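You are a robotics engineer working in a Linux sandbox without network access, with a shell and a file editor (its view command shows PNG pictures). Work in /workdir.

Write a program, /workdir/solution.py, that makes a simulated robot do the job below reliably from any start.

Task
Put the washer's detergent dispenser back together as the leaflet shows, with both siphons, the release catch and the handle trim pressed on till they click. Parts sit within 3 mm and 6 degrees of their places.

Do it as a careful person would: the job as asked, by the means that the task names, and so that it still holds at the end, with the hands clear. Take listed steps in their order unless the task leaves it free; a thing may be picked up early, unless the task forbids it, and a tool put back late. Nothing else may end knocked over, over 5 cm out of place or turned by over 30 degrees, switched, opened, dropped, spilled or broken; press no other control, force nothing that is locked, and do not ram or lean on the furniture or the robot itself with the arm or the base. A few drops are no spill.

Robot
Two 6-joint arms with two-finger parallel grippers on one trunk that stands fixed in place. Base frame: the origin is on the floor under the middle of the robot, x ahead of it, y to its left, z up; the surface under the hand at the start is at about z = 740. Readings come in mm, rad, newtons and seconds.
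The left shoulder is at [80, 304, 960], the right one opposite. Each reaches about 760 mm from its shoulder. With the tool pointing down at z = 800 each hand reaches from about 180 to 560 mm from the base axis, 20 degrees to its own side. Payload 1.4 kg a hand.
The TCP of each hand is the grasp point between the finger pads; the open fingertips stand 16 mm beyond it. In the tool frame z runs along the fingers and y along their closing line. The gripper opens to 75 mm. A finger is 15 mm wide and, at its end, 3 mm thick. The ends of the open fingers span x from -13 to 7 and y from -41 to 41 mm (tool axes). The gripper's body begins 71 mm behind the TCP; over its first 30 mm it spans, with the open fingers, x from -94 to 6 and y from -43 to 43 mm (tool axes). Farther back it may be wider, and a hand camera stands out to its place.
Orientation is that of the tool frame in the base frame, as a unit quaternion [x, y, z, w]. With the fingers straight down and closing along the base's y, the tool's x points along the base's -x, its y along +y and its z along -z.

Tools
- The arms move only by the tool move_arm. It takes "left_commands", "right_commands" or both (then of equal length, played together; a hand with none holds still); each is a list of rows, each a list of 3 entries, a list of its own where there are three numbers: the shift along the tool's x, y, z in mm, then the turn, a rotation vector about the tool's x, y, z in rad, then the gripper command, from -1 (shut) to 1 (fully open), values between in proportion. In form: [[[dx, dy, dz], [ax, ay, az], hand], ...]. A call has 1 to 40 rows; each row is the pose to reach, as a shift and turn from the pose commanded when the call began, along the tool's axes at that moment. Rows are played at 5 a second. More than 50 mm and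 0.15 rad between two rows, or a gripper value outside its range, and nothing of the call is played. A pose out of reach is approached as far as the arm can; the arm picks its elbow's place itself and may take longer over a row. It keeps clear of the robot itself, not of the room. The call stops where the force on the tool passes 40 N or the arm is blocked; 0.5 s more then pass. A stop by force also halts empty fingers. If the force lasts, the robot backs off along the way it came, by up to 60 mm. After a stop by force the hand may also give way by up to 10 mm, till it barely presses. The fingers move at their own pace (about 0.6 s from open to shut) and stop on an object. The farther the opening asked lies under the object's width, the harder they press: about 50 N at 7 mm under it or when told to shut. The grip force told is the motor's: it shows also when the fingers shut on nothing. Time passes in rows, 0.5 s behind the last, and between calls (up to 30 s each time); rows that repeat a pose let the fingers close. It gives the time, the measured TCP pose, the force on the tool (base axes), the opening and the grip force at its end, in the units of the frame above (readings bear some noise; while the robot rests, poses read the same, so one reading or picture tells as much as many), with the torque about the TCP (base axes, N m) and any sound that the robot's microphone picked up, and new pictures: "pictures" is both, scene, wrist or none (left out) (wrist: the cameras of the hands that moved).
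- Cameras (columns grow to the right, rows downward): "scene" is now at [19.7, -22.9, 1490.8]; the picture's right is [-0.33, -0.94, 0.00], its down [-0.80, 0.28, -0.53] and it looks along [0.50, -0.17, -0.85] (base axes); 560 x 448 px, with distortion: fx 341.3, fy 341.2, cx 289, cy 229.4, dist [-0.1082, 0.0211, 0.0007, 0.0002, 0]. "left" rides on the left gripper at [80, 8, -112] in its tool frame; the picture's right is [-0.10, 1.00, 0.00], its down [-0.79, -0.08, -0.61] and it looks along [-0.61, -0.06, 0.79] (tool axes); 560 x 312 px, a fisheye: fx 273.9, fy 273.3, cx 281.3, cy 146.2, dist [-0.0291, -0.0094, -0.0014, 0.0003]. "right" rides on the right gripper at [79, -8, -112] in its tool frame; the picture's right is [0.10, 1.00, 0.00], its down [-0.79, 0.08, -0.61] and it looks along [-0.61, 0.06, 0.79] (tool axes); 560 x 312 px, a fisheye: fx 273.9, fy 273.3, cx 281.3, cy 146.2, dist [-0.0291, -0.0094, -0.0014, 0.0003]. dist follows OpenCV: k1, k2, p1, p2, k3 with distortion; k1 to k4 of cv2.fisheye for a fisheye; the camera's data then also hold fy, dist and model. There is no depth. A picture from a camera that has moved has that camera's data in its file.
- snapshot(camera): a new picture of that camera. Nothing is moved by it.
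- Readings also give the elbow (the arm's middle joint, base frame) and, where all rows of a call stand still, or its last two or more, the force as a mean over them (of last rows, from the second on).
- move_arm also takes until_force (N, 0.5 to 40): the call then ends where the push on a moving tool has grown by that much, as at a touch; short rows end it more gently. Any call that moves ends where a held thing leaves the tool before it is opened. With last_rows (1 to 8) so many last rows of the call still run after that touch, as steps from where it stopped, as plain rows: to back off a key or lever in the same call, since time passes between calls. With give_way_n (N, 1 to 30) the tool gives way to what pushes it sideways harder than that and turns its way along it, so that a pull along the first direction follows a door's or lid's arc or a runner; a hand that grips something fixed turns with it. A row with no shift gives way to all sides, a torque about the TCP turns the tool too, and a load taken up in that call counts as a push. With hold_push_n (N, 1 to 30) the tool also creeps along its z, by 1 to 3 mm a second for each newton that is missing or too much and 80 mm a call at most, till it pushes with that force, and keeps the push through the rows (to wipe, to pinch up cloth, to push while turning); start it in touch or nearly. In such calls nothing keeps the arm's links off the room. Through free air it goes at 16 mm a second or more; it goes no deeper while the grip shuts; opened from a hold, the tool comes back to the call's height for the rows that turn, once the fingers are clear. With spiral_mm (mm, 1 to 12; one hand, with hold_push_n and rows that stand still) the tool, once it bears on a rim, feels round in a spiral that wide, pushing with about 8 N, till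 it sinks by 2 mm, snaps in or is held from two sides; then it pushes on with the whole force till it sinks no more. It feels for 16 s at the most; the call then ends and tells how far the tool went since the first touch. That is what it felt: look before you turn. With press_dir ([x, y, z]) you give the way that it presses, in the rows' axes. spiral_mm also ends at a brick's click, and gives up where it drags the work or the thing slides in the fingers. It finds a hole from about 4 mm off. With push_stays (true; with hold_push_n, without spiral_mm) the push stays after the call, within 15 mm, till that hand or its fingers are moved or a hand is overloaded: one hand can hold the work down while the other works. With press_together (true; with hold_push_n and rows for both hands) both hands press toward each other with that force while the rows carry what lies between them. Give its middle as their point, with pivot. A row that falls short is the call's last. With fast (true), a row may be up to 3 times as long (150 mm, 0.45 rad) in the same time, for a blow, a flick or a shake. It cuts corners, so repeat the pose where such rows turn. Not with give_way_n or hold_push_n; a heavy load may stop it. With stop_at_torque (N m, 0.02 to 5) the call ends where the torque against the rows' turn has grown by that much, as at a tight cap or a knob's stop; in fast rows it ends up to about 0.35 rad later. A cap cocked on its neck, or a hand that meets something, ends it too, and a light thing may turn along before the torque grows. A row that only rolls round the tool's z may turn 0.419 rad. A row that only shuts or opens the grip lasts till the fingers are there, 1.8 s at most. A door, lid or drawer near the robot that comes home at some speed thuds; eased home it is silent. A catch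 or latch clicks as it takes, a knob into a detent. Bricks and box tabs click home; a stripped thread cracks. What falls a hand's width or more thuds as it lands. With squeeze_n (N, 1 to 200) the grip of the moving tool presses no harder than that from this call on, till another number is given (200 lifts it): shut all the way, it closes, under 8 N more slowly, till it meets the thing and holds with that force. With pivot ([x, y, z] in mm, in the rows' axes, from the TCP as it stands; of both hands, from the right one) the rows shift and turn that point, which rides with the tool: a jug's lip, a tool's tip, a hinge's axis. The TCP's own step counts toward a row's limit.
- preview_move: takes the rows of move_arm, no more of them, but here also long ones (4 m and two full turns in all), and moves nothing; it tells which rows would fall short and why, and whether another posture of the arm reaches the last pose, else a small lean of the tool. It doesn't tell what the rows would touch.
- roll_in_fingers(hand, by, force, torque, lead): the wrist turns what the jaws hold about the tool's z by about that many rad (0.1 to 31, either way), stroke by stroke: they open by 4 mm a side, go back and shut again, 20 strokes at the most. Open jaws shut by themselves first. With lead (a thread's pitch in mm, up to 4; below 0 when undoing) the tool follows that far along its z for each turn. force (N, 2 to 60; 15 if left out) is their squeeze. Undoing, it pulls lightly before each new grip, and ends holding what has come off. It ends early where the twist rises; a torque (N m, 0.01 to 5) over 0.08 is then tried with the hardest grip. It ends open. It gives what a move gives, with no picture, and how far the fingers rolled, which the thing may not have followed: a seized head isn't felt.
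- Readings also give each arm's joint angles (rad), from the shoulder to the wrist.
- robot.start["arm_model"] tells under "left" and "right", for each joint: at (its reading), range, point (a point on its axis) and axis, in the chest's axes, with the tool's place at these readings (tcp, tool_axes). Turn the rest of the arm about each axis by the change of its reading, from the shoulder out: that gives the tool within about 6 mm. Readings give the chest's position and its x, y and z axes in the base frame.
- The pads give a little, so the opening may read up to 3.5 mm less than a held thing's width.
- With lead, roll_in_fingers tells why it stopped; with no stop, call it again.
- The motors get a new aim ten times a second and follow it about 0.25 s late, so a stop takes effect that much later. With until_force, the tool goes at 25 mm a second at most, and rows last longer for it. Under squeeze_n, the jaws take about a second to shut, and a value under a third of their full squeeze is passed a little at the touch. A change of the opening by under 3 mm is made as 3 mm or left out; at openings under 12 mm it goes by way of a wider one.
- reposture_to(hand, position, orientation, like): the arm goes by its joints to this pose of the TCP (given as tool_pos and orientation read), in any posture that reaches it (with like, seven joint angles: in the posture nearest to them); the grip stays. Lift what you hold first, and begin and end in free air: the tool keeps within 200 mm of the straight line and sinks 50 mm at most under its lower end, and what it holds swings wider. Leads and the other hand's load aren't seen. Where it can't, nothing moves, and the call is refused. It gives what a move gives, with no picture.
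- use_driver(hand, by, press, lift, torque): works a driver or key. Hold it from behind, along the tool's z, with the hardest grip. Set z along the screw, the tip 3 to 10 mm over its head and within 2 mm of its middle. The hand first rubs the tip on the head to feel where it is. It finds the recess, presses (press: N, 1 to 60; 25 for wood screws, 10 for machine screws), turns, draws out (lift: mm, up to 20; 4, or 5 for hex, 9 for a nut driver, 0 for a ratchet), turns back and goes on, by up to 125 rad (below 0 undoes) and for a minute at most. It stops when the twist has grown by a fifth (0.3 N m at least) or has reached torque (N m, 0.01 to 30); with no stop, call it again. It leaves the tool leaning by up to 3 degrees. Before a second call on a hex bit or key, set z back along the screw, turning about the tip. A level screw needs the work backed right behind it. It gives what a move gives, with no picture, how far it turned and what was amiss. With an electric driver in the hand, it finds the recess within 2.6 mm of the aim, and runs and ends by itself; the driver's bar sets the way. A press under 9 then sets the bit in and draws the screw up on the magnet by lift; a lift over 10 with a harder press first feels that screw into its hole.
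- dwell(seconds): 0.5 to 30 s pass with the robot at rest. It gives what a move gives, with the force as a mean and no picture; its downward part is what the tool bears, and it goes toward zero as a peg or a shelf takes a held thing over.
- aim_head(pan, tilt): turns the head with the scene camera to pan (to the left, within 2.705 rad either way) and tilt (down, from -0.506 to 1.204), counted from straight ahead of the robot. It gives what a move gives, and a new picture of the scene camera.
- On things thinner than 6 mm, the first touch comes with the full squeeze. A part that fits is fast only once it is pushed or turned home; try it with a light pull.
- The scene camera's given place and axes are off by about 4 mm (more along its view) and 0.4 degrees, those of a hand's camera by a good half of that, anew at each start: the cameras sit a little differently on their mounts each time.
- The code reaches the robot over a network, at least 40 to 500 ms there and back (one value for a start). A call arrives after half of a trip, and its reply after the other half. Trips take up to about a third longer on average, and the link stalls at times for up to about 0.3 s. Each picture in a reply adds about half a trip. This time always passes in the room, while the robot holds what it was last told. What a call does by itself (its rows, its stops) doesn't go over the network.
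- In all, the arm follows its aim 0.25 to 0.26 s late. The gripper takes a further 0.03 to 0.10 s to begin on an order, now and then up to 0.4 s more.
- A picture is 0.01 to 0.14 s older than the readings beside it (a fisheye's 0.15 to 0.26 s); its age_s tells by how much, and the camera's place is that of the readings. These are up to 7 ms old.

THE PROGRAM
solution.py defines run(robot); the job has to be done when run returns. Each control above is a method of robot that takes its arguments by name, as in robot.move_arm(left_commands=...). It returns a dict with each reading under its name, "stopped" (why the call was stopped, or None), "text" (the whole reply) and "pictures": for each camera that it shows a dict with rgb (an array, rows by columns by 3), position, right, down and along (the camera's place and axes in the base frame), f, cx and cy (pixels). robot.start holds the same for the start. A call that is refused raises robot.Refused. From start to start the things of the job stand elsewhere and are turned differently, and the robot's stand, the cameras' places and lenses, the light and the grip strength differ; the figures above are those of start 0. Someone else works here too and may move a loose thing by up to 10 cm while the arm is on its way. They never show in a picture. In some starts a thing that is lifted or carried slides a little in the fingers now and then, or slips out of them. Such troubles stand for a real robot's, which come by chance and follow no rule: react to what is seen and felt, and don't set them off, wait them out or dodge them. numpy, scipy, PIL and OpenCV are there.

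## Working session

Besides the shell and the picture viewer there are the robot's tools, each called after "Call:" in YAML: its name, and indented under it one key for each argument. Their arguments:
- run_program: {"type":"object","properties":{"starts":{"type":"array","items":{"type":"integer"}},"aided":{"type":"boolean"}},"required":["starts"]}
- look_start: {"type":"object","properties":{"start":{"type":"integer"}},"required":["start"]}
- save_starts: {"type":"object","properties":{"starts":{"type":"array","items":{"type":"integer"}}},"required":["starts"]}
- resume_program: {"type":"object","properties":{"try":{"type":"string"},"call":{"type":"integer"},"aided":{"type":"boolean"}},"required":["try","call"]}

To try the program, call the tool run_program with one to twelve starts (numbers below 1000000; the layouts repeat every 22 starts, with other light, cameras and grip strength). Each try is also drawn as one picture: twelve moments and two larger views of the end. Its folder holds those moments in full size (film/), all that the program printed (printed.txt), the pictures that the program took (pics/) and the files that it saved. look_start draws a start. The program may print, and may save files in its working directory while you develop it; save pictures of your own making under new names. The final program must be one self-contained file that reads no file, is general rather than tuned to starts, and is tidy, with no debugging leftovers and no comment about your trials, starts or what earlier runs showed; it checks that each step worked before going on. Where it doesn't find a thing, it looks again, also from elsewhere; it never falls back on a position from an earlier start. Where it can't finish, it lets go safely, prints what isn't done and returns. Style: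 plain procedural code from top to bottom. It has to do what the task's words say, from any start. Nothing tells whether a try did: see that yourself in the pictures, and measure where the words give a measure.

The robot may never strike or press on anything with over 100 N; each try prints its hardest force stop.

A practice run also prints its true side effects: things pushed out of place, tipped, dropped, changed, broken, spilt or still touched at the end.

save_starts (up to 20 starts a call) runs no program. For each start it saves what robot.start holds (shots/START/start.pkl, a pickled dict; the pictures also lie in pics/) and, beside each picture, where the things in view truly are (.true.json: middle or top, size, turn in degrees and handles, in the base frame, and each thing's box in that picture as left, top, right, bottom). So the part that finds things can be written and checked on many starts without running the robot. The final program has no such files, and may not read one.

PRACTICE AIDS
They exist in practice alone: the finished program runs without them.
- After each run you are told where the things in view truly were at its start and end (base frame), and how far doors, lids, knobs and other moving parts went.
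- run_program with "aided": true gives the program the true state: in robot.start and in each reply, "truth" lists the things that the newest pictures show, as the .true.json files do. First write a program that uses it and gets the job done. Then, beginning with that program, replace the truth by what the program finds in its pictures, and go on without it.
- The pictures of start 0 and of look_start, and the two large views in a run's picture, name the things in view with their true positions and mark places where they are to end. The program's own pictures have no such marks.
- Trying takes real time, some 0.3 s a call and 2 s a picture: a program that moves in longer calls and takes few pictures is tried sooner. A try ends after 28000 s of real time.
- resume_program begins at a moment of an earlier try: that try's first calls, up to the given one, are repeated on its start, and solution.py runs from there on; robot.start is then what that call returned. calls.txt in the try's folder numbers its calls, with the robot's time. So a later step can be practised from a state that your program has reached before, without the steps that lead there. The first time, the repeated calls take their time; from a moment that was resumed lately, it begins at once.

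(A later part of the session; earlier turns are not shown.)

View /workdir/tmp/a.png

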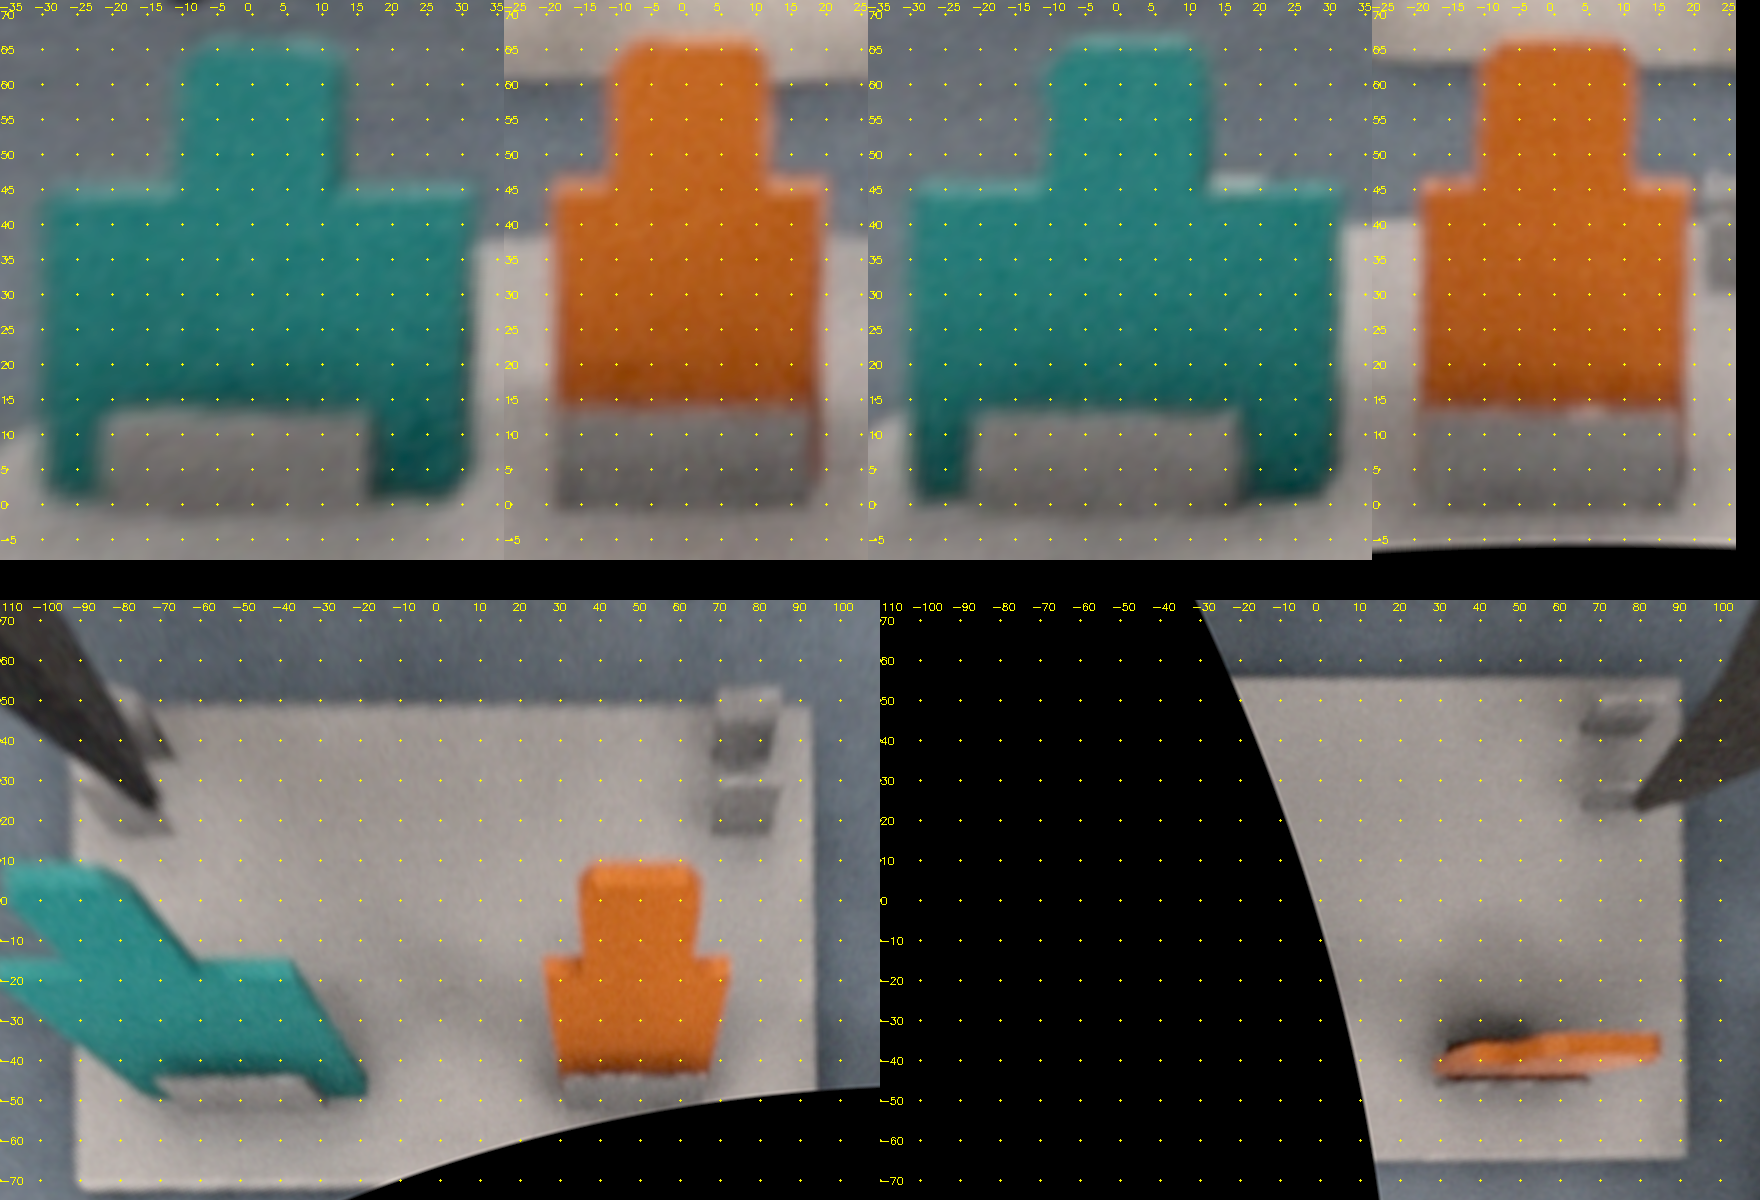

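```bash
cd /workdir; ls; ls src dev runs; wc -l src/*.py dev/*.py
```

```text
dev
pics
runs
shots
solution.py
src
start0
tmp
dev:
base.py
build.sh
crop.py
e1.py
e2.py
e3.py
e4.py
e5.py
eng0.py
layouts.py
mont.py
off.py
vis0.py
x0.py
x1.py
x2.py
x3.py
x4.py
x5.py

runs:
002_start1
004_start0
005_start2
006_start0
007_start2
007_start7
008_start7
009_start100
009_start101
009_start102
009_start103
009_start104
009_start105
009_start106
009_start107
009_start108
009_start109
009_start110
010_start111
010_start112
010_start113
010_start114
010_start115
010_start116
010_start117
010_start118
010_start119
010_start120
010_start121
011_start12
011_start2
012_start2
013_start2
014_start2
015_start2
016_start12

src:
p1_geometry.py
p2_shapes.py
p3_vision.py
p4_moves.py
p5_looking.py
  118 src/p1_geometry.py
   93 src/p2_shapes.py
  230 src/p3_vision.py
   76 src/p4_moves.py
  121 src/p5_looking.py
   99 dev/base.py
   13 dev/crop.py
   15 dev/e1.py
   21 dev/e2.py
   18 dev/e3.py
   17 dev/e4.py
    7 dev/e5.py
   74 dev/eng0.py
   26 dev/layouts.py
   14 dev/mont.py
   35 dev/off.py
   52 dev/vis0.py
   99 dev/x0.py
   20 dev/x1.py
    8 dev/x2.py
   34 dev/x3.py
   17 dev/x4.py
   13 dev/x5.py
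 1220 total
```

```bash
cd /workdir; cat src/p1_geometry.py src/p2_shapes.py
```

```text
"""Puts the washer's detergent dispenser together in the order of its leaflet.

Lengths are in mm, poses are 4x4 matrices. Every part has its origin in the middle of its
underside, with x to the right, y to the rear and z up as it sits in the dispenser.
"""
import cv2
import numpy as np
from scipy.spatial import ConvexHull
from scipy.spatial.transform import Rotation

TABLE_Z = 740.0
X, Y, Z = np.eye(3)
DEG = np.pi / 180


# ---------------------------------------------------------------- poses

def turn(vector):
    return Rotation.from_rotvec(vector).as_matrix()


def pose(place=(0, 0, 0), axes=np.eye(3)):
    place, axes = np.asarray(place, float), np.asarray(axes, float)
    T = np.zeros(np.broadcast_shapes(place.shape[:-1], axes.shape[:-2]) + (4, 4))
    T[..., :3, :3], T[..., :3, 3], T[..., 3, 3] = axes, place, 1
    return T


def inv(T):
    return np.linalg.inv(T)


def apply(T, points):
    return np.asarray(points, float) @ np.swapaxes(T[..., :3, :3], -1, -2) + (T[:3, 3] if T.ndim == 2 else T[..., None, :3, 3])


def unit(v):
    return v / (np.linalg.norm(v, axis=-1, keepdims=True) + 1e-12)


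def to_pose(step):
    return pose(step[:3], turn(step[3:]))


def to_step(T):
    return np.r_[T[:3, 3], Rotation.from_matrix(T[:3, :3]).as_rotvec()]


def shifted(T, by):
    return pose(by) @ T


def turned(T, vector, about):
    R = turn(vector)
    return pose(about - R @ about, R) @ T


def angle_between(a, b):
    return np.arccos(np.clip(np.sum(unit(a) * unit(b), -1), -1, 1))


def aligning(a, b):
    """The smallest turn that takes direction a to direction b."""
    return unit(np.cross(a, b)) * angle_between(a, b)


# ---------------------------------------------------------------- the arms

SIDE = {'left': 1.0, 'right': -1.0}
OTHER = {'left': 'right', 'right': 'left'}
DOWN = np.diag([-1.0, 1.0, -1.0])
JOINT_LOW = np.array([-2.58, -1.535, 0.035, -1.535, 0.035, -2.059])
JOINT_HIGH = np.array([3.01, 2.059, 3.054, 1.535, 3.106, 2.059])
UPPER_ARM, FOREARM, FOREARM_RISE, WRIST_LINK, SHOULDER_OUT = 264.0, 245.0, 60.0, 74.0, 20.0
WRIST_IN_TOOL = np.array([-44.0, 0.0, -166.3])


def arm_base(hand):
    return np.array([60.0, 300.0 * SIDE[hand], 960.0])


def joints_for(hand, T):
    """Joint angles for tool poses, and how much room is left to the nearest limit (below 0: out of reach)."""
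    s, R = SIDE[hand], T[..., :3, :3]
    wrist = T[..., :3, 3] + R @ WRIST_IN_TOOL - arm_base(hand)
    swing = np.arctan2(wrist[..., 1], wrist[..., 0])
    cos, sin, along = np.cos(swing), np.sin(swing), R[..., 2]
    lean = np.arctan2(along[..., 0] * cos + along[..., 1] * sin, -along[..., 2])
    aside = np.arcsin(np.clip(along[..., 1] * cos - along[..., 0] * sin, -1, 1))
    out = np.hypot(wrist[..., 0], wrist[..., 1]) - SHOULDER_OUT - WRIST_LINK * np.sin(lean)
    up = wrist[..., 2] + WRIST_LINK * np.cos(lean)
    a, b, span = UPPER_ARM, np.hypot(FOREARM, FOREARM_RISE), np.hypot(out, up)
    bend = np.arccos(np.clip((span ** 2 - a * a - b * b) / (2 * a * b), -1, 1))
    shoulder = np.arctan2(out, up) - np.arctan2(b * np.sin(bend), a + b * np.cos(bend))
    elbow = bend + np.arctan2(FOREARM_RISE, FOREARM)
    level = -np.stack([np.cos(lean) * cos, np.cos(lean) * sin, np.sin(lean)], -1)
    roll = np.arctan2(np.sum(np.cross(level, R[..., 0]) * along, -1), np.sum(level * R[..., 0], -1))
    q = np.stack([-s * swing, shoulder, elbow, np.pi - lean - shoulder - elbow, np.pi / 2 + s * aside, -s * roll], -1)
    return q, np.minimum(np.minimum(q - JOINT_LOW, JOINT_HIGH - q).min(-1), (a + b - span) / 100)


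def arm_points(hand, q):
    """Shoulder, elbow and the two wrist points, with the tool's axes."""
    s = SIDE[hand]
    swing, fore, lean = -s * q[0], q[1] + q[2], np.pi - q[1] - q[2] - q[3]
    out = np.cumsum([SHOULDER_OUT, UPPER_ARM * np.sin(q[1]), FOREARM * np.sin(fore) - FOREARM_RISE * np.cos(fore),
                     WRIST_LINK * np.sin(lean)])
    up = np.cumsum([0, UPPER_ARM * np.cos(q[1]), FOREARM * np.cos(fore) + FOREARM_RISE * np.sin(fore),
                    -WRIST_LINK * np.cos(lean)])
    points = arm_base(hand) + np.stack([out * np.cos(swing), out * np.sin(swing), up], 1)
    return points, turn(Z * swing) @ turn(-Y * lean) @ turn(X * s * (q[4] - np.pi / 2)) @ DOWN @ turn(-Z * s * q[5])


def tool_for(hand, q):
    points, R = arm_points(hand, q)
    return pose(points[-1] - R @ WRIST_IN_TOOL, R)


# ---------------------------------------------------------------- shapes

def within(boxes, points):
    return ((points[:, None] > boxes[:, 0::2]) & (points[:, None] < boxes[:, 1::2])).all(-1).any(-1)


def solid(boxes=(), cylinders=(), spacing=2.0):
    """A shape of boxes (x, x, y, y, z, z) and upright cylinders (x, y, radius, z, z).

    Its edges are sampled as rows of point, direction and the normals of the two faces that meet there.
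    """
    boxes, cylinders = np.array(boxes, float).reshape(-1, 6), np.array(cylinders, float).reshape(-1, 5)
    edges, axes = [], np.eye(3)
    for box in boxes:
        for k in range(3):
            u, v, length = (k + 1) % 3, (k + 2) % 3, box[2 * k + 1] - box[2 * k]
            count = int(length / spacing) if length > 3.5 else 0
            for t in box[2 * k] + length * (np.arange(count) + 0.5) / max(count, 1):
                for i, j in np.ndindex(2, 2):
                    point = axes[k] * t + axes[u] * box[2 * u + i] + axes[v] * box[2 * v + j]
                    edges.append([point, axes[k], axes[u] * (2 * i - 1), axes[v] * (2 * j - 1)])
    for x, y, radius, low, high in cylinders:
        for a in np.linspace(0, 2 * np.pi, int(2 * np.pi * radius / spacing), endpoint=False):
            out = np.array([np.cos(a), np.sin(a), 0])
            edges += [[out * radius + (x, y, z), np.cross(Z, out), out, Z * up] for z, up in ((low, -1), (high, 1))]
    edges = np.array(edges)
    cores = np.array([[x - r * 0.7, x + r * 0.7, y - r * 0.7, y + r * 0.7, low, high] for x, y, r, low, high in cylinders])
    hulls = np.array([[x - r, x + r, y - r, y + r, low, high] for x, y, r, low, high in cylinders])
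    opaque, bulk = np.vstack([boxes, cores.reshape(-1, 6)]), np.vstack([boxes, hulls.reshape(-1, 6)])
    point, a, b = edges[:, 0], edges[:, 2] * 0.15, edges[:, 3] * 0.15
    buried = within(opaque, point + a + b) | within(opaque, point + a - b) | within(opaque, point - a + b)
    low, high = bulk[:, 0::2].min(0), bulk[:, 1::2].max(0)
    return {'edges': edges[~buried], 'cylinders': cylinders, 'opaque': opaque, 'bulk': bulk, 'spacing': spacing,
            'low': low, 'high': high, 'middle': (low + high) / 2}


def dispenser_boxes():
    boxes = [(-78, 78, -95, -92, 0, 50), (-78, 78, 92, 95, 0, 50), (-78, 78, -95, 95, 0, 3), (-56.25, -32.25, 73, 92, 0, 40)]
    boxes += [(x - 1.5, x + 1.5, -95, 95, 0, 50) for x in (-76.5, -12, 34, 76.5)]
    for x in (-55, 55):
        boxes += [(x - 7.5, x - 5.5, -93, -80, 0, 50), (x + 5.5, x + 7.5, -93, -80, 0, 50), (x - 7.5, x + 7.5, -82, -80, 0, 50)]
    return boxes


def plate_boxes(width):
    return [(-width / 2, width / 2, -2, 2, 0, 45), (-11, 11, -2, 2, 44, 65)]


def panel_boxes():
    hooks = [box for x in (-55, 55) for box in ((x - 4, x + 4, 7, 21, 50, 56.5), (x - 4, x + 4, 13, 21, 26.5, 51))]
    return [(-95, 95, -8, 8, 0, 66)] + hooks


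# A finger in the tool's frame: rows of z, the x of its back and its thickness. Its front is at x = 7.
FINGER = np.array([(16, -4, 2), (12.4, -7.6, 2.3), (4.4, -15, 3.8), (-3.6, -20.7, 5.2), (-13.6, -27, 7.1), (-25.6, -34.7, 12.2),
                   (-38, -56, 20), (-50, -98, 28), (-68, -98, 31)])
PALM = np.array([(-98, 8, -50, 50, -100, -64), (-76, -12, -32, 32, -200, -100)], float)


def finger_corners(opening, sign, rows):
    return np.array([(x, sign * (opening / 2 + out), z) for z, back, thick in rows for x in (back, 7.2) for out in (0, thick)])


def open_fingers():
    """The edges by which the hand's camera sees the outline of its open fingers."""
    edges = []
    for sign in (-1, 1):
        for (z0, back0, thick0), (z1, back1, thick1) in zip(FINGER[1:5], FINGER[2:6]):
            inner = np.array([(back0, sign * 37.5, z0), (back1, sign * 37.5, z1)]), -sign * Y, unit(-X + 0.8 * Z)
            outer = np.array([(7.2, sign * (37.5 + thick0), z0), (7.2, sign * (37.5 + thick1), z1)]), X, sign * Y
            for ends, a, b in (inner, outer):
                edges += [[point, unit(ends[1] - ends[0]), a, b] for point in np.linspace(*ends, 9, endpoint=False)]
    return {'edges': np.array(edges), 'cylinders': [], 'opaque': np.zeros((0, 6)), 'middle': np.zeros(3)}


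POSTS = [(11, 52, 4.5, 3, 35), (55.25, 56, 4.5, 3, 35)]
SHAPE = {
    'dispenser': solid(dispenser_boxes(), POSTS, 3.0),
    'blue siphon': solid((), [(0, 0, 9, 0, 35)], 1.5),
    'green siphon': solid((), [(0, 0, 9, 0, 35)], 1.5),
    'softener cover': solid([(-24.5, 24.5, -45, 45, 6, 9), (-20.5, 20.5, -42, 42, 0, 7), (-3, 3, -20, 20, 8, 26)]),
    'release catch': solid([(-15, 15, -9.5, 9.5, 0, 22)], (), 1.5),
    'gel flap': solid(plate_boxes(60)),
    'bleach baffle': solid(plate_boxes(38)),
    'front panel': solid(panel_boxes(), [(x, 0, 3, 65, 73) for x in (-35, 35)], 2.5),
    'handle trim': solid([(-55, 55, -8, 8, 0, 14)]),
    'fingers': open_fingers(),
}
ROUNDING = {'release catch': 1.5}
HUES = {'blue siphon': (95, 155), 'gel flap': (160, 197), 'green siphon': (198, 250), 'bleach baffle': (270, 328),
        'release catch': (335, 385), 'softener cover': (35, 88)}
```

```bash
cd /workdir; cat src/p3_vision.py
```

```text
# ---------------------------------------------------------------- pictures

def project(view, points):
    """Pixels of points given in the camera's frame."""
    k, x, y, z = view['dist'], points[..., 0], points[..., 1], points[..., 2]
    if view['model'] == 'fisheye':
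        r = np.hypot(x, y) + 1e-9
        t = np.minimum(np.arctan2(r, z), 1.5)
        scale = t * (1 + t ** 2 * (k[0] + t ** 2 * (k[1] + t ** 2 * (k[2] + t ** 2 * k[3])))) / r
        a, b = x * scale, y * scale
    else:
        x, y = np.clip(x / np.maximum(z, 1), -2, 2), np.clip(y / np.maximum(z, 1), -2, 2)
        r = x * x + y * y
        scale = 1 + r * (k[0] + r * (k[1] + r * k[4]))
        a = x * scale + 2 * k[2] * x * y + k[3] * (r + 2 * x * x)
        b = y * scale + 2 * k[3] * x * y + k[2] * (r + 2 * y * y)
    return np.stack([view['f'] * a + view['cx'], view['fy'] * b + view['cy']], -1)


def rays(view, pixels):
    """Directions in the camera's frame in which the pixels look."""
    matrix = np.array([[view['f'], 0, view['cx']], [0, view['fy'], view['cy']], [0, 0, 1]])
    undistort = cv2.fisheye.undistortPoints if view['model'] == 'fisheye' else cv2.undistortPoints
    flat = undistort(np.array(pixels, float).reshape(-1, 1, 2), matrix, np.array(view['dist'], float))[:, 0]
    return unit(np.c_[flat, np.ones(len(flat))]).reshape(np.shape(pixels)[:-1] + (3,))


def sample(image, pixels):
    flat = pixels.reshape(-1, 2).astype(np.float32)
    grid = np.pad(flat, ((0, 500 - len(flat) % 500), (0, 0))).reshape(-1, 500, 2)
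    values = cv2.remap(image, grid, None, cv2.INTER_LINEAR, borderMode=cv2.BORDER_REPLICATE)
    return values.reshape((-1,) + image.shape[2:])[:len(flat)].reshape(pixels.shape[:-1] + image.shape[2:])


def in_picture(view, pixels, border=4):
    rows, columns = view['rgb'].shape[:2]
    fits = (pixels > border).all(-1) & (pixels[..., 0] < columns - 1 - border) & (pixels[..., 1] < rows - 1 - border)
    if view['model'] == 'fisheye':
        fits &= np.linalg.norm(pixels - (view['cx'], view['cy']), axis=-1) < 265
    return fits


def make_view(picture):
    """A picture with its camera's pose and its colours balanced on the grey gripper or on the white things."""
    view = dict(picture, maps={}, screens=[])
    axes = np.array([picture['right'], picture['down'], picture['along']]).T
    view['pose'] = pose(picture['position'], Rotation.from_matrix(axes).as_matrix())
    view['colour'] = rgb = picture['rgb'].astype(np.float32)
    if picture['model'] == 'fisheye':
        neutral = rgb[-40:-10, 220:340].reshape(-1, 3).mean(0)
    else:
        pixels = rgb.reshape(-1, 3)
        pixels = pixels[pixels.max(1) < 252]
        neutral = np.median(pixels[pixels.sum(1) >= np.percentile(pixels.sum(1), 85)], 0)
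    view['log'] = np.log(cv2.GaussianBlur(rgb, (0, 0), 0.5) * (neutral.mean() / neutral).astype(np.float32) + 8)
    return view


def likeness(view, name):
    """A map that is about 1 higher on the named thing than around it."""
    if name not in view['maps']:
        log = view['log']
        a, b = log[..., 0] - log[..., 1], log[..., 2] - log[..., 1]
        strength = np.hypot(a, b)
        if name in HUES:
            low, high = HUES[name]
            off = np.abs((np.degrees(np.arctan2(b, a)) - (low + high) / 2 + 180) % 360 - 180) - (high - low) / 2
            value = np.clip((strength - 0.3) / 0.35, 0, 1) * np.clip(1 - off / 8, 0, 1)
        elif name == 'fingers':
            value = -log.mean(2) / 0.3
        else:
            value = (log[..., 1] + 1.2 * np.clip(a - b, -0.5, 0.05) - 2 * np.clip(strength - 0.35, 0, 0.4)) / 0.5
        view['maps'][name] = value.astype(np.float32)
    return view['maps'][name]


def ray_hits(boxes, starts, ways, reach, grow=-0.05):
    ways = np.where(np.abs(ways) < 1e-9, 1e-9, ways)[:, None]
    t1, t2 = (boxes[:, 0::2] - grow - starts[:, None]) / ways, (boxes[:, 1::2] + grow - starts[:, None]) / ways
    enter, leave = np.minimum(t1, t2).max(-1), np.maximum(t1, t2).min(-1)
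    return ((enter < leave) & (leave > 0) & (enter < reach)).any(1)


def screened(view, points):
    """Which points (camera frame) lie behind the fingers or behind other things."""
    hidden = np.zeros(len(points), bool)
    for kind, T, body in view['screens']:
        eye, local = T[:3, 3], apply(T, points)
        if kind == 'boxes':
            hidden |= ray_hits(body, local + unit(eye - local) * 2.5, eye - local, 1, 1.2)
        else:
            start, rate = local @ body[:, :3].T + body[:, 3] - 0.8, (eye - local) @ body[:, :3].T
            t = -start / np.where(np.abs(rate) < 1e-9, 1e-9, rate)
            enter, leave = np.where(rate < 0, t, 0).max(1), np.where(rate >= 0, t, 1).min(1)
            hidden |= np.maximum(enter, 0) < np.minimum(leave, 1)
    return hidden


def outline(view, name, T):
    """The edges in sight of a thing at pose T in the camera's frame.

    Gives their points (the thing's frame), pixels, normals in the picture, whether the thing's likeness
    falls off along that normal, and the share of its edges that is in sight.
    """
    shape, eye = SHAPE[name], inv(T)[:3, 3]
    edges = [shape['edges']]
    for x, y, radius, low, high in shape['cylinders']:
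        toward = np.array([eye[0] - x, eye[1] - y, 0])
        spread = np.arccos(min(1, radius / np.linalg.norm(toward)))
        for sign in (-1, 1):
            out = turn(Z * sign * spread) @ unit(toward)
            edges.append([[out * radius + (x, y, z), Z, unit(toward), 2 * out - unit(toward)]
                          for z in np.arange(low + 2, high - 1.9, shape['spacing'] * 0.7)])
    point, along, a, b = np.concatenate(edges).transpose(1, 0, 2)
    sight = unit(eye - point)
    face_a, face_b = np.sum(sight * a, 1), np.sum(sight * b, 1)
    keep = (np.maximum(face_a, face_b) > 0.12) & ~ray_hits(shape['opaque'], point, eye - point, 1)
    out = a + b
    if name == 'dispenser':
        out = np.where(a[:, 2:] > 0.5, b, a)
        keep &= (np.maximum(a[:, 2], b[:, 2]) > 0.5) & (point[:, 2] > 38)
        border = np.ones(len(point), bool)
    else:
        border = (face_a * face_b <= 0) & ~ray_hits(shape['opaque'], point + out * 0.8, -sight, 1e3)
        if name == 'handle trim':
            top = np.where(a[:, 2] > 0.5, face_a, np.where(b[:, 2] > 0.5, face_b, -1)) > 0.12
            out, border, keep = np.where(a[:, 2:] > 0.5, b, a), top, keep & top
    if name in ROUNDING:
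        bulge = unit(np.abs(face_b)[:, None] * a + np.abs(face_a)[:, None] * b) - a - b
        point = point + ROUNDING[name] * bulge * ((np.minimum(a[:, 2], b[:, 2]) > -0.5) & (np.abs(np.sum(a * b, 1)) < 0.01))[:, None]
        keep &= border
    point, along, out, border = point[keep], along[keep], out[keep], border[keep]
    seen = apply(T, point)
    pixel = project(view, seen)
    tangent = project(view, apply(T, point + along * 0.1)) - pixel
    normal = unit(tangent[:, ::-1] * (-1, 1))
    normal *= np.where(np.sum((project(view, apply(T, point + out * 0.1)) - pixel) * normal, 1) < 0, -1, 1)[:, None]
    clear = in_picture(view, pixel) & ~screened(view, seen)
    return point[clear], pixel[clear], normal[clear], border[clear], clear.sum() / max(len(clear), 1)


def contrast(view, name, pixel, normal, shifts, blur):
    """How well an outline parts the thing's likeness from its surroundings, for each shift in the picture."""
    key = (name, blur)
    if key not in view['maps']:
        view['maps'][key] = cv2.GaussianBlur(likeness(view, name), (0, 0), blur)
    image, at, gap = view['maps'][key], pixel + shifts[:, None], normal * (0.7 + blur)
    return np.clip((sample(image, at - gap) - sample(image, at + gap)) / 0.6, -0.5, 1).mean(1)


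def search(view, name, guesses, plane, reach, step=2.0):
    """Slides each guess (camera frame) by up to reach pixels in the plane with this normal; gives (score, pose), best first."""
    line = np.arange(-np.ceil(reach / step), np.ceil(reach / step) + 1) * step
    shifts = np.stack(np.meshgrid(line, line), -1).reshape(-1, 2)
    found = []
    for T in guesses:
        _, pixel, normal, border, share = outline(view, name, T)
        pixel, normal = pixel[border], normal[border]
        if len(pixel) < 8:
            continue
        some = np.linspace(0, len(pixel) - 1, min(len(pixel), 140)).astype(int)
        scores = contrast(view, name, pixel[some], normal[some], shifts, step * 0.5)
        scores -= 0.04 * np.sum((shifts / (reach + step)) ** 2, 1)
        centre = apply(T, SHAPE[name]['middle'])
        ray = rays(view, project(view, centre) + shifts[scores.argmax()])
        slide = ray * (centre @ plane) / (ray @ plane) - centre if abs(ray @ plane) > 0.25 else ray * (centre @ ray) - centre
        found.append((scores.max() * min(1, 0.4 + 1.5 * share), shifted(T, slide)))
    return sorted(found, key=lambda item: -item[0])


def edge_offsets(view, name, pixel, normal, border, reach):
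    """For each edge point the distance along its normal to the edge in the picture, and a weight."""
    steps = np.arange(-reach - 1, reach + 1.01, 0.5)
    line = pixel[:, None] + steps[:, None] * normal[:, None]
    aside = (normal[:, ::-1] * (-0.8, 0.8))[:, None]
    colour = sum(sample(view['colour'], line + k * aside) for k in (-1, 0, 1)) / 3
    slope = np.linalg.norm(colour[:, 2:] - colour[:, :-2], axis=2) / 1.73
    line, steps = line[:, 1:-1], steps[1:-1]
    like = likeness(view, name)
    inner, outer = sample(like, line - 1.8 * normal[:, None]), sample(like, line + 1.8 * normal[:, None])
    trust = np.clip((inner - outer) / 0.4, 0, 1)
    crease = np.clip(np.minimum(inner, outer) * 2, 0, 1) if name in HUES else np.ones_like(inner)
    trust = np.where(border[:, None], trust, 0.6 * crease * (reach < 2.6))
    peak = (slope[:, 1:-1] > slope[:, :-2]) & (slope[:, 1:-1] >= slope[:, 2:])
    merit = np.where(peak, np.sqrt(slope * 1.0)[:, 1:-1] * trust[:, 1:-1], 0) * np.exp(-0.5 * (steps[1:-1] / reach) ** 2)
    rows, best = np.arange(len(pixel)), merit.argmax(1) + 1
    before, top, after = slope[rows, best - 1], slope[rows, best], slope[rows, best + 1]
    offset = steps[best] + np.clip(0.25 * (before - after) / np.minimum(before - 2 * top + after, -1e-6), -0.5, 0.5)
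    return offset, np.clip((top - 2.5) / 12, 0, 1) * trust[rows, best] * (merit.max(1) > 0)


def refine(view, name, T, prior, information, reaches=(5, 4, 3, 2, 2, 1.5)):
    """Fits the thing's edges to the picture, held toward a prior pose (information: about the thing's own axes).

    Gives the pose in the camera's frame, the share of its border that fits, and what the picture tells of the pose.
    """
    fit, told = 0.0, np.zeros((6, 6))
    for reach in reaches:
        point, pixel, normal, border, _ = outline(view, name, T)
        if border.sum() < 8:
            return T, 0.0, told
        offset, weight = edge_offsets(view, name, pixel, normal, border, reach)
        nudges = np.diag([0.1, 0.1, 0.1, 0.002, 0.002, 0.002])
        rates = np.stack([np.sum((project(view, apply(T @ to_pose(n), point)) - pixel) * normal, 1) / n.sum() for n in nudges], 1)
        away, step = to_step(inv(prior) @ T), np.zeros(6)
        for width in (reach * 0.6, reach * 0.4, reach * 0.25, max(0.35, reach * 0.15)):
            miss = offset - rates @ step
            share = weight / (1 + (miss / width) ** 2) ** 1.5 / (0.5 + 0.25 * reach) ** 2
            told = rates.T @ (rates * share[:, None])
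            step = np.linalg.solve(told + information, rates.T @ (share * offset) - information @ away)
        T = T @ to_pose(step)
        fit = np.mean((np.abs(offset - rates @ step) < 0.8)[border] * np.clip(weight[border] * 3, 0, 1))
    return T, fit, told


def spread(millimetres, degrees, axes=np.eye(3)):
    """Information matrix for standard deviations along and about three axes (columns, in the thing's frame)."""
    both = np.kron(np.eye(2), axes)
    return both @ np.diag(1 / np.r_[np.broadcast_to(millimetres, 3), np.broadcast_to(degrees, 3) * DEG] ** 2) @ both.T


def gripper_screens(camera_in_tool, opening):
    screens = [('boxes', camera_in_tool, PALM)]
    for sign in (-1, 1):
        for rows in (slice(0, 5), slice(4, 7), slice(6, 9)):
            planes = np.unique(ConvexHull(finger_corners(opening, sign, FINGER[rows])).equations.round(5), axis=0)
            screens.append(('planes', camera_in_tool, planes))
    return screens
```

```bash
cd /workdir; cat src/p4_moves.py src/p5_looking.py
```

```text
# ---------------------------------------------------------------- moving

hands = {'left': {}, 'right': {}}


def true_pose_at(hand, read, drift=None):
    """Where the tool truly is at a reading; the drift is an offset of each joint and a shift of the whole arm."""
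    drift = hands[hand]['drift'] if drift is None else drift
    return shifted(tool_for(hand, joints_for(hand, read)[0] + drift[:6]), drift[6:])


def reading_for(hand, T):
    drift = hands[hand]['drift']
    return tool_for(hand, joints_for(hand, shifted(T, -drift[6:]))[0] - drift[:6])


def tool(hand):
    return true_pose_at(hand, hands[hand]['read'])


def note(reply):
    for hand, state in hands.items():
        if hand + '_tool_pos' in reply:
            state['read'] = pose(reply[hand + '_tool_pos'], Rotation.from_quat(reply[hand + '_orientation']).as_matrix())
            state['width'] = reply[hand + '_gripper_width']
    return reply


def play(robot, hand, path, pictures='none', **options):
    """Sends the hand along poses as its motors read them; gives the last reply."""
    state = hands[hand]
    for first in range(0, len(path), 40):
        part = path[first:first + 40]
        steps = [to_step(inv(state['aim']) @ T) for T in part]
        rows = [[step[:3].tolist(), step[3:].tolist(), float(np.clip(state['opening'] / 37.5 - 1, -1, 1))] for step in steps]
        wanted = pictures if first + 40 >= len(path) else 'none'
        reply = note(robot.move_arm(**{hand + '_commands': rows}, pictures=wanted, **options))
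        if not reply['stopped'] and 'out of reach' not in reply['text']:
            state['aim'] = part[-1]
            continue
        way = [T for a, b in zip([state['aim']] + part, part) for T in line(a, b, 0.3)] if 'until_force' in options else []
        state['aim'] = min(way, key=lambda T: np.linalg.norm(T[:3, 3] - state['read'][:3, 3]), default=state['read'])
        break
    return reply


def line(start, end, pace=25.0, swing=0.1):
    """Poses on the straight way between two poses, at most pace mm and swing rad apart."""
    step = to_step(inv(start) @ end)
    count = int(max(np.linalg.norm(step[:3]) / pace, np.linalg.norm(step[3:]) / swing)) + 1
    return [start @ to_pose(step * (k + 1) / count) for k in range(count)]


def arc(hand, start, end):
    """Poses on the way between two poses on which all joints turn evenly, easing in and out."""
    first, last = joints_for(hand, start)[0], joints_for(hand, end)[0]
    fine = np.array([tool_for(hand, q) for q in np.linspace(first, last, 13)])
    steps = np.array([to_step(inv(a) @ b) for a, b in zip(fine, fine[1:])])
    longest = max(np.linalg.norm(steps[:, :3], axis=1).max() / 32, np.linalg.norm(steps[:, 3:], axis=1).max() / 0.1)
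    share = np.linspace(0, 1, int(12 * longest * 1.3) + 2)[1:]
    share = 0.4 * share + 0.6 * share ** 2 * (3 - 2 * share)
    return [tool_for(hand, first + (last - first) * u) for u in share]


def slide(robot, hand, target, pace=12.0, **options):
    """Moves the tool straight from where it truly is to a true pose."""
    aim = hands[hand]['aim']
    path = line(aim, aim @ inv(tool(hand)) @ target, pace, pace / 200)
    return play(robot, hand, path + path[-1:], **options)


def set_jaws(robot, hand, opening, **options):
    hands[hand]['opening'] = opening
    return play(robot, hand, [hands[hand]['aim']] * 6, **options)


# ---------------------------------------------------------------- keeping track of things

places = {}
landmark = {'pose': None, 'doubt': np.zeros((24, 24))}
OWN = {'left': slice(0, 9), 'right': slice(9, 18)}


def wake(robot):
    note(robot.start)
    for hand, state in hands.items():
        state.update(aim=state['read'], opening=75.0, load=None, drift=np.zeros(9), mount_known=spread(2.5, 0.01))
        state['camera'] = inv(state['read']) @ make_view(robot.start['pictures'][hand])['pose']
        q = joints_for(hand, pose(arm_base(hand) + (380, 0, -130), DOWN))[0]
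        levers = np.array([(tool_for(hand, q + nudge) - tool_for(hand, q))[:3, 3] / 1e-4 for nudge in np.eye(6) * 1e-4]).T
        causes = np.block([[np.eye(6), np.zeros((6, 3))], [-levers, np.eye(3)]]) * np.r_[[1.3 * DEG] * 6, [3.0] * 3]
        landmark['doubt'][OWN[hand], OWN[hand]] = causes @ causes.T


def find_mount(hand, view):
    """Corrects the camera's place on the hand by the outline of the open fingers."""
    state = hands[hand]
    prior = inv(state['camera'])
    T, fit, told = refine(view, 'fingers', prior, prior, state['mount_known'], (12, 10, 7, 5, 3, 2, 1.5))
    if fit > 0.6:
        state['camera'], state['mount_known'] = inv(T), state['mount_known'] + told


def hand_view(robot, hand, reply=None):
    """The picture of the hand's camera, with its true pose and with the gripper as a screen."""
    state = hands[hand]
    if reply is None or hand not in reply.get('pictures', {}):
        reply = robot.snapshot(camera=hand)
    view = make_view(reply['pictures'][hand])
    if state['width'] > 74.5 and state['mount_known'][2, 2] < 3:
        find_mount(hand, view)
    view.update(hand=hand, pose=tool(hand) @ state['camera'], gripper=gripper_screens(state['camera'], state['width']))
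    return view


def set_screens(view, name):
    """Makes everything but the named thing a screen in this view."""
    view['screens'] = list(view.get('gripper', []))
    for other, T in places.items():
        if other != name:
            view['screens'].append(('boxes', inv(T) @ view['pose'], SHAPE[other]['opaque']))


def best_fit(view, name, guesses, axes, reach, millimetres, degrees):
    """The best fit near the guesses, which may lie reach mm off across the last of the axes; gives pose, fit, told."""
    to_camera = inv(view['pose'])
    guesses = [to_camera @ T for T in guesses]
    pixels = reach * view['f'] / np.linalg.norm(apply(guesses[0], SHAPE[name]['middle']))
    axes = to_camera[:3, :3] @ axes
    fits = [(guesses[0], 0.0, np.zeros((6, 6)))]
    for _, T in search(view, name, guesses, axes[:, 2], pixels, 1.0 + pixels / 20)[:3]:
        fits.append(refine(view, name, T, T, spread(millimetres, degrees, T[:3, :3].T @ axes)))
        if fits[-1][1] > 0.85:
            break
    T, fit, told = max(fits, key=lambda item: item[1])
    return view['pose'] @ T, fit, told


def see(view, name, reach=6.0, turns=(0,), loose=1.0):
    """Looks for a thing that rests near its known place; notes the place and gives how well it fits."""
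    set_screens(view, name)
    middle = apply(places[name], SHAPE[name]['middle'])
    guesses = [turned(places[name], Z * angle * DEG, middle) for angle in turns]
    T, fit, told = best_fit(view, name, guesses, np.eye(3), reach, (4, 4, 1.5 * loose), (0.7 * loose, 0.7 * loose, 5))
    if fit > 0.5:
        places[name] = T
        if name == 'dispenser' and fit > 0.7:
            learn_drift(view, told)
    return fit


def see_load(view):
    """Measures how the held thing sits in the fingers; gives how well it fits."""
    state, now = hands[view['hand']], tool(view['hand'])
    name, held = state['load']
    set_screens(view, name)
    prior = inv(state['camera']) @ held
    T, fit, _ = refine(view, name, prior, prior, spread((1.0, 0.5, 0.6), (0.6, 0.4, 0.6), held[:3, :3].T), (3, 2, 2, 1.5))
    T = view['pose'] @ T
    if fit < 0.7:
        guesses = [now @ pose(axes=turn(Y * angle * DEG)) @ held for angle in range(-30, 31, 5)]
        slid, better, _ = best_fit(view, name, guesses, now[:3, [2, 0, 1]], 12, (3, 3, 0.6), (0.8, 0.8, 3))
        if better > fit + 0.15:
            T, fit = slid, better
    if fit > 0.45:
        state['load'] = name, inv(now) @ T
    places[name] = now @ state['load'][1]
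    return fit


def learn_drift(view, told):
    """One step of a Kalman filter that learns the joints' errors from pictures of the resting dispenser."""
    hand, doubt = view['hand'], landmark['doubt']
    state, seen = hands[hand], inv(view['pose']) @ places['dispenser']
    off = np.full(6, np.inf) if landmark['pose'] is None else to_step(inv(landmark['pose']) @ places['dispenser'])
    if np.linalg.norm(off[:2]) > 20 or abs(off[5]) > 6 * DEG:
        T = places['dispenser']
        landmark['pose'] = pose((*T[:2, 3], TABLE_Z + 1.5), turn(aligning(T[:3, 2], Z)) @ T[:3, :3])
        doubt[18:], doubt[:, 18:] = 0, 0
        doubt[18:, 18:] = inv(spread((30, 30, 1.5), (0.6, 0.6, 10)))

    def miss(change):
        camera = true_pose_at(hand, state['read'], state['drift'] + change[OWN[hand]]) @ state['camera']
        return to_step(inv(landmark['pose'] @ to_pose(change[18:])) @ camera @ seen)

    base = miss(np.zeros(24))
    rates = np.stack([(miss(nudge) - base) / 1e-4 for nudge in np.eye(24) * 1e-4], 1)
    noise = inv(told + spread(50, 20)) + inv(spread(1.5, 0.3))
    gain = doubt @ rates.T @ inv(rates @ doubt @ rates.T + noise)
    change = -gain @ base
    landmark.update(pose=landmark['pose'] @ to_pose(change[18:]), doubt=doubt - gain @ rates @ doubt)
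    for side in hands:
        hands[side]['drift'] = hands[side]['drift'] + change[OWN[side]]
    view['pose'] = tool(hand) @ state['camera']
    places['dispenser'] = view['pose'] @ seen
```

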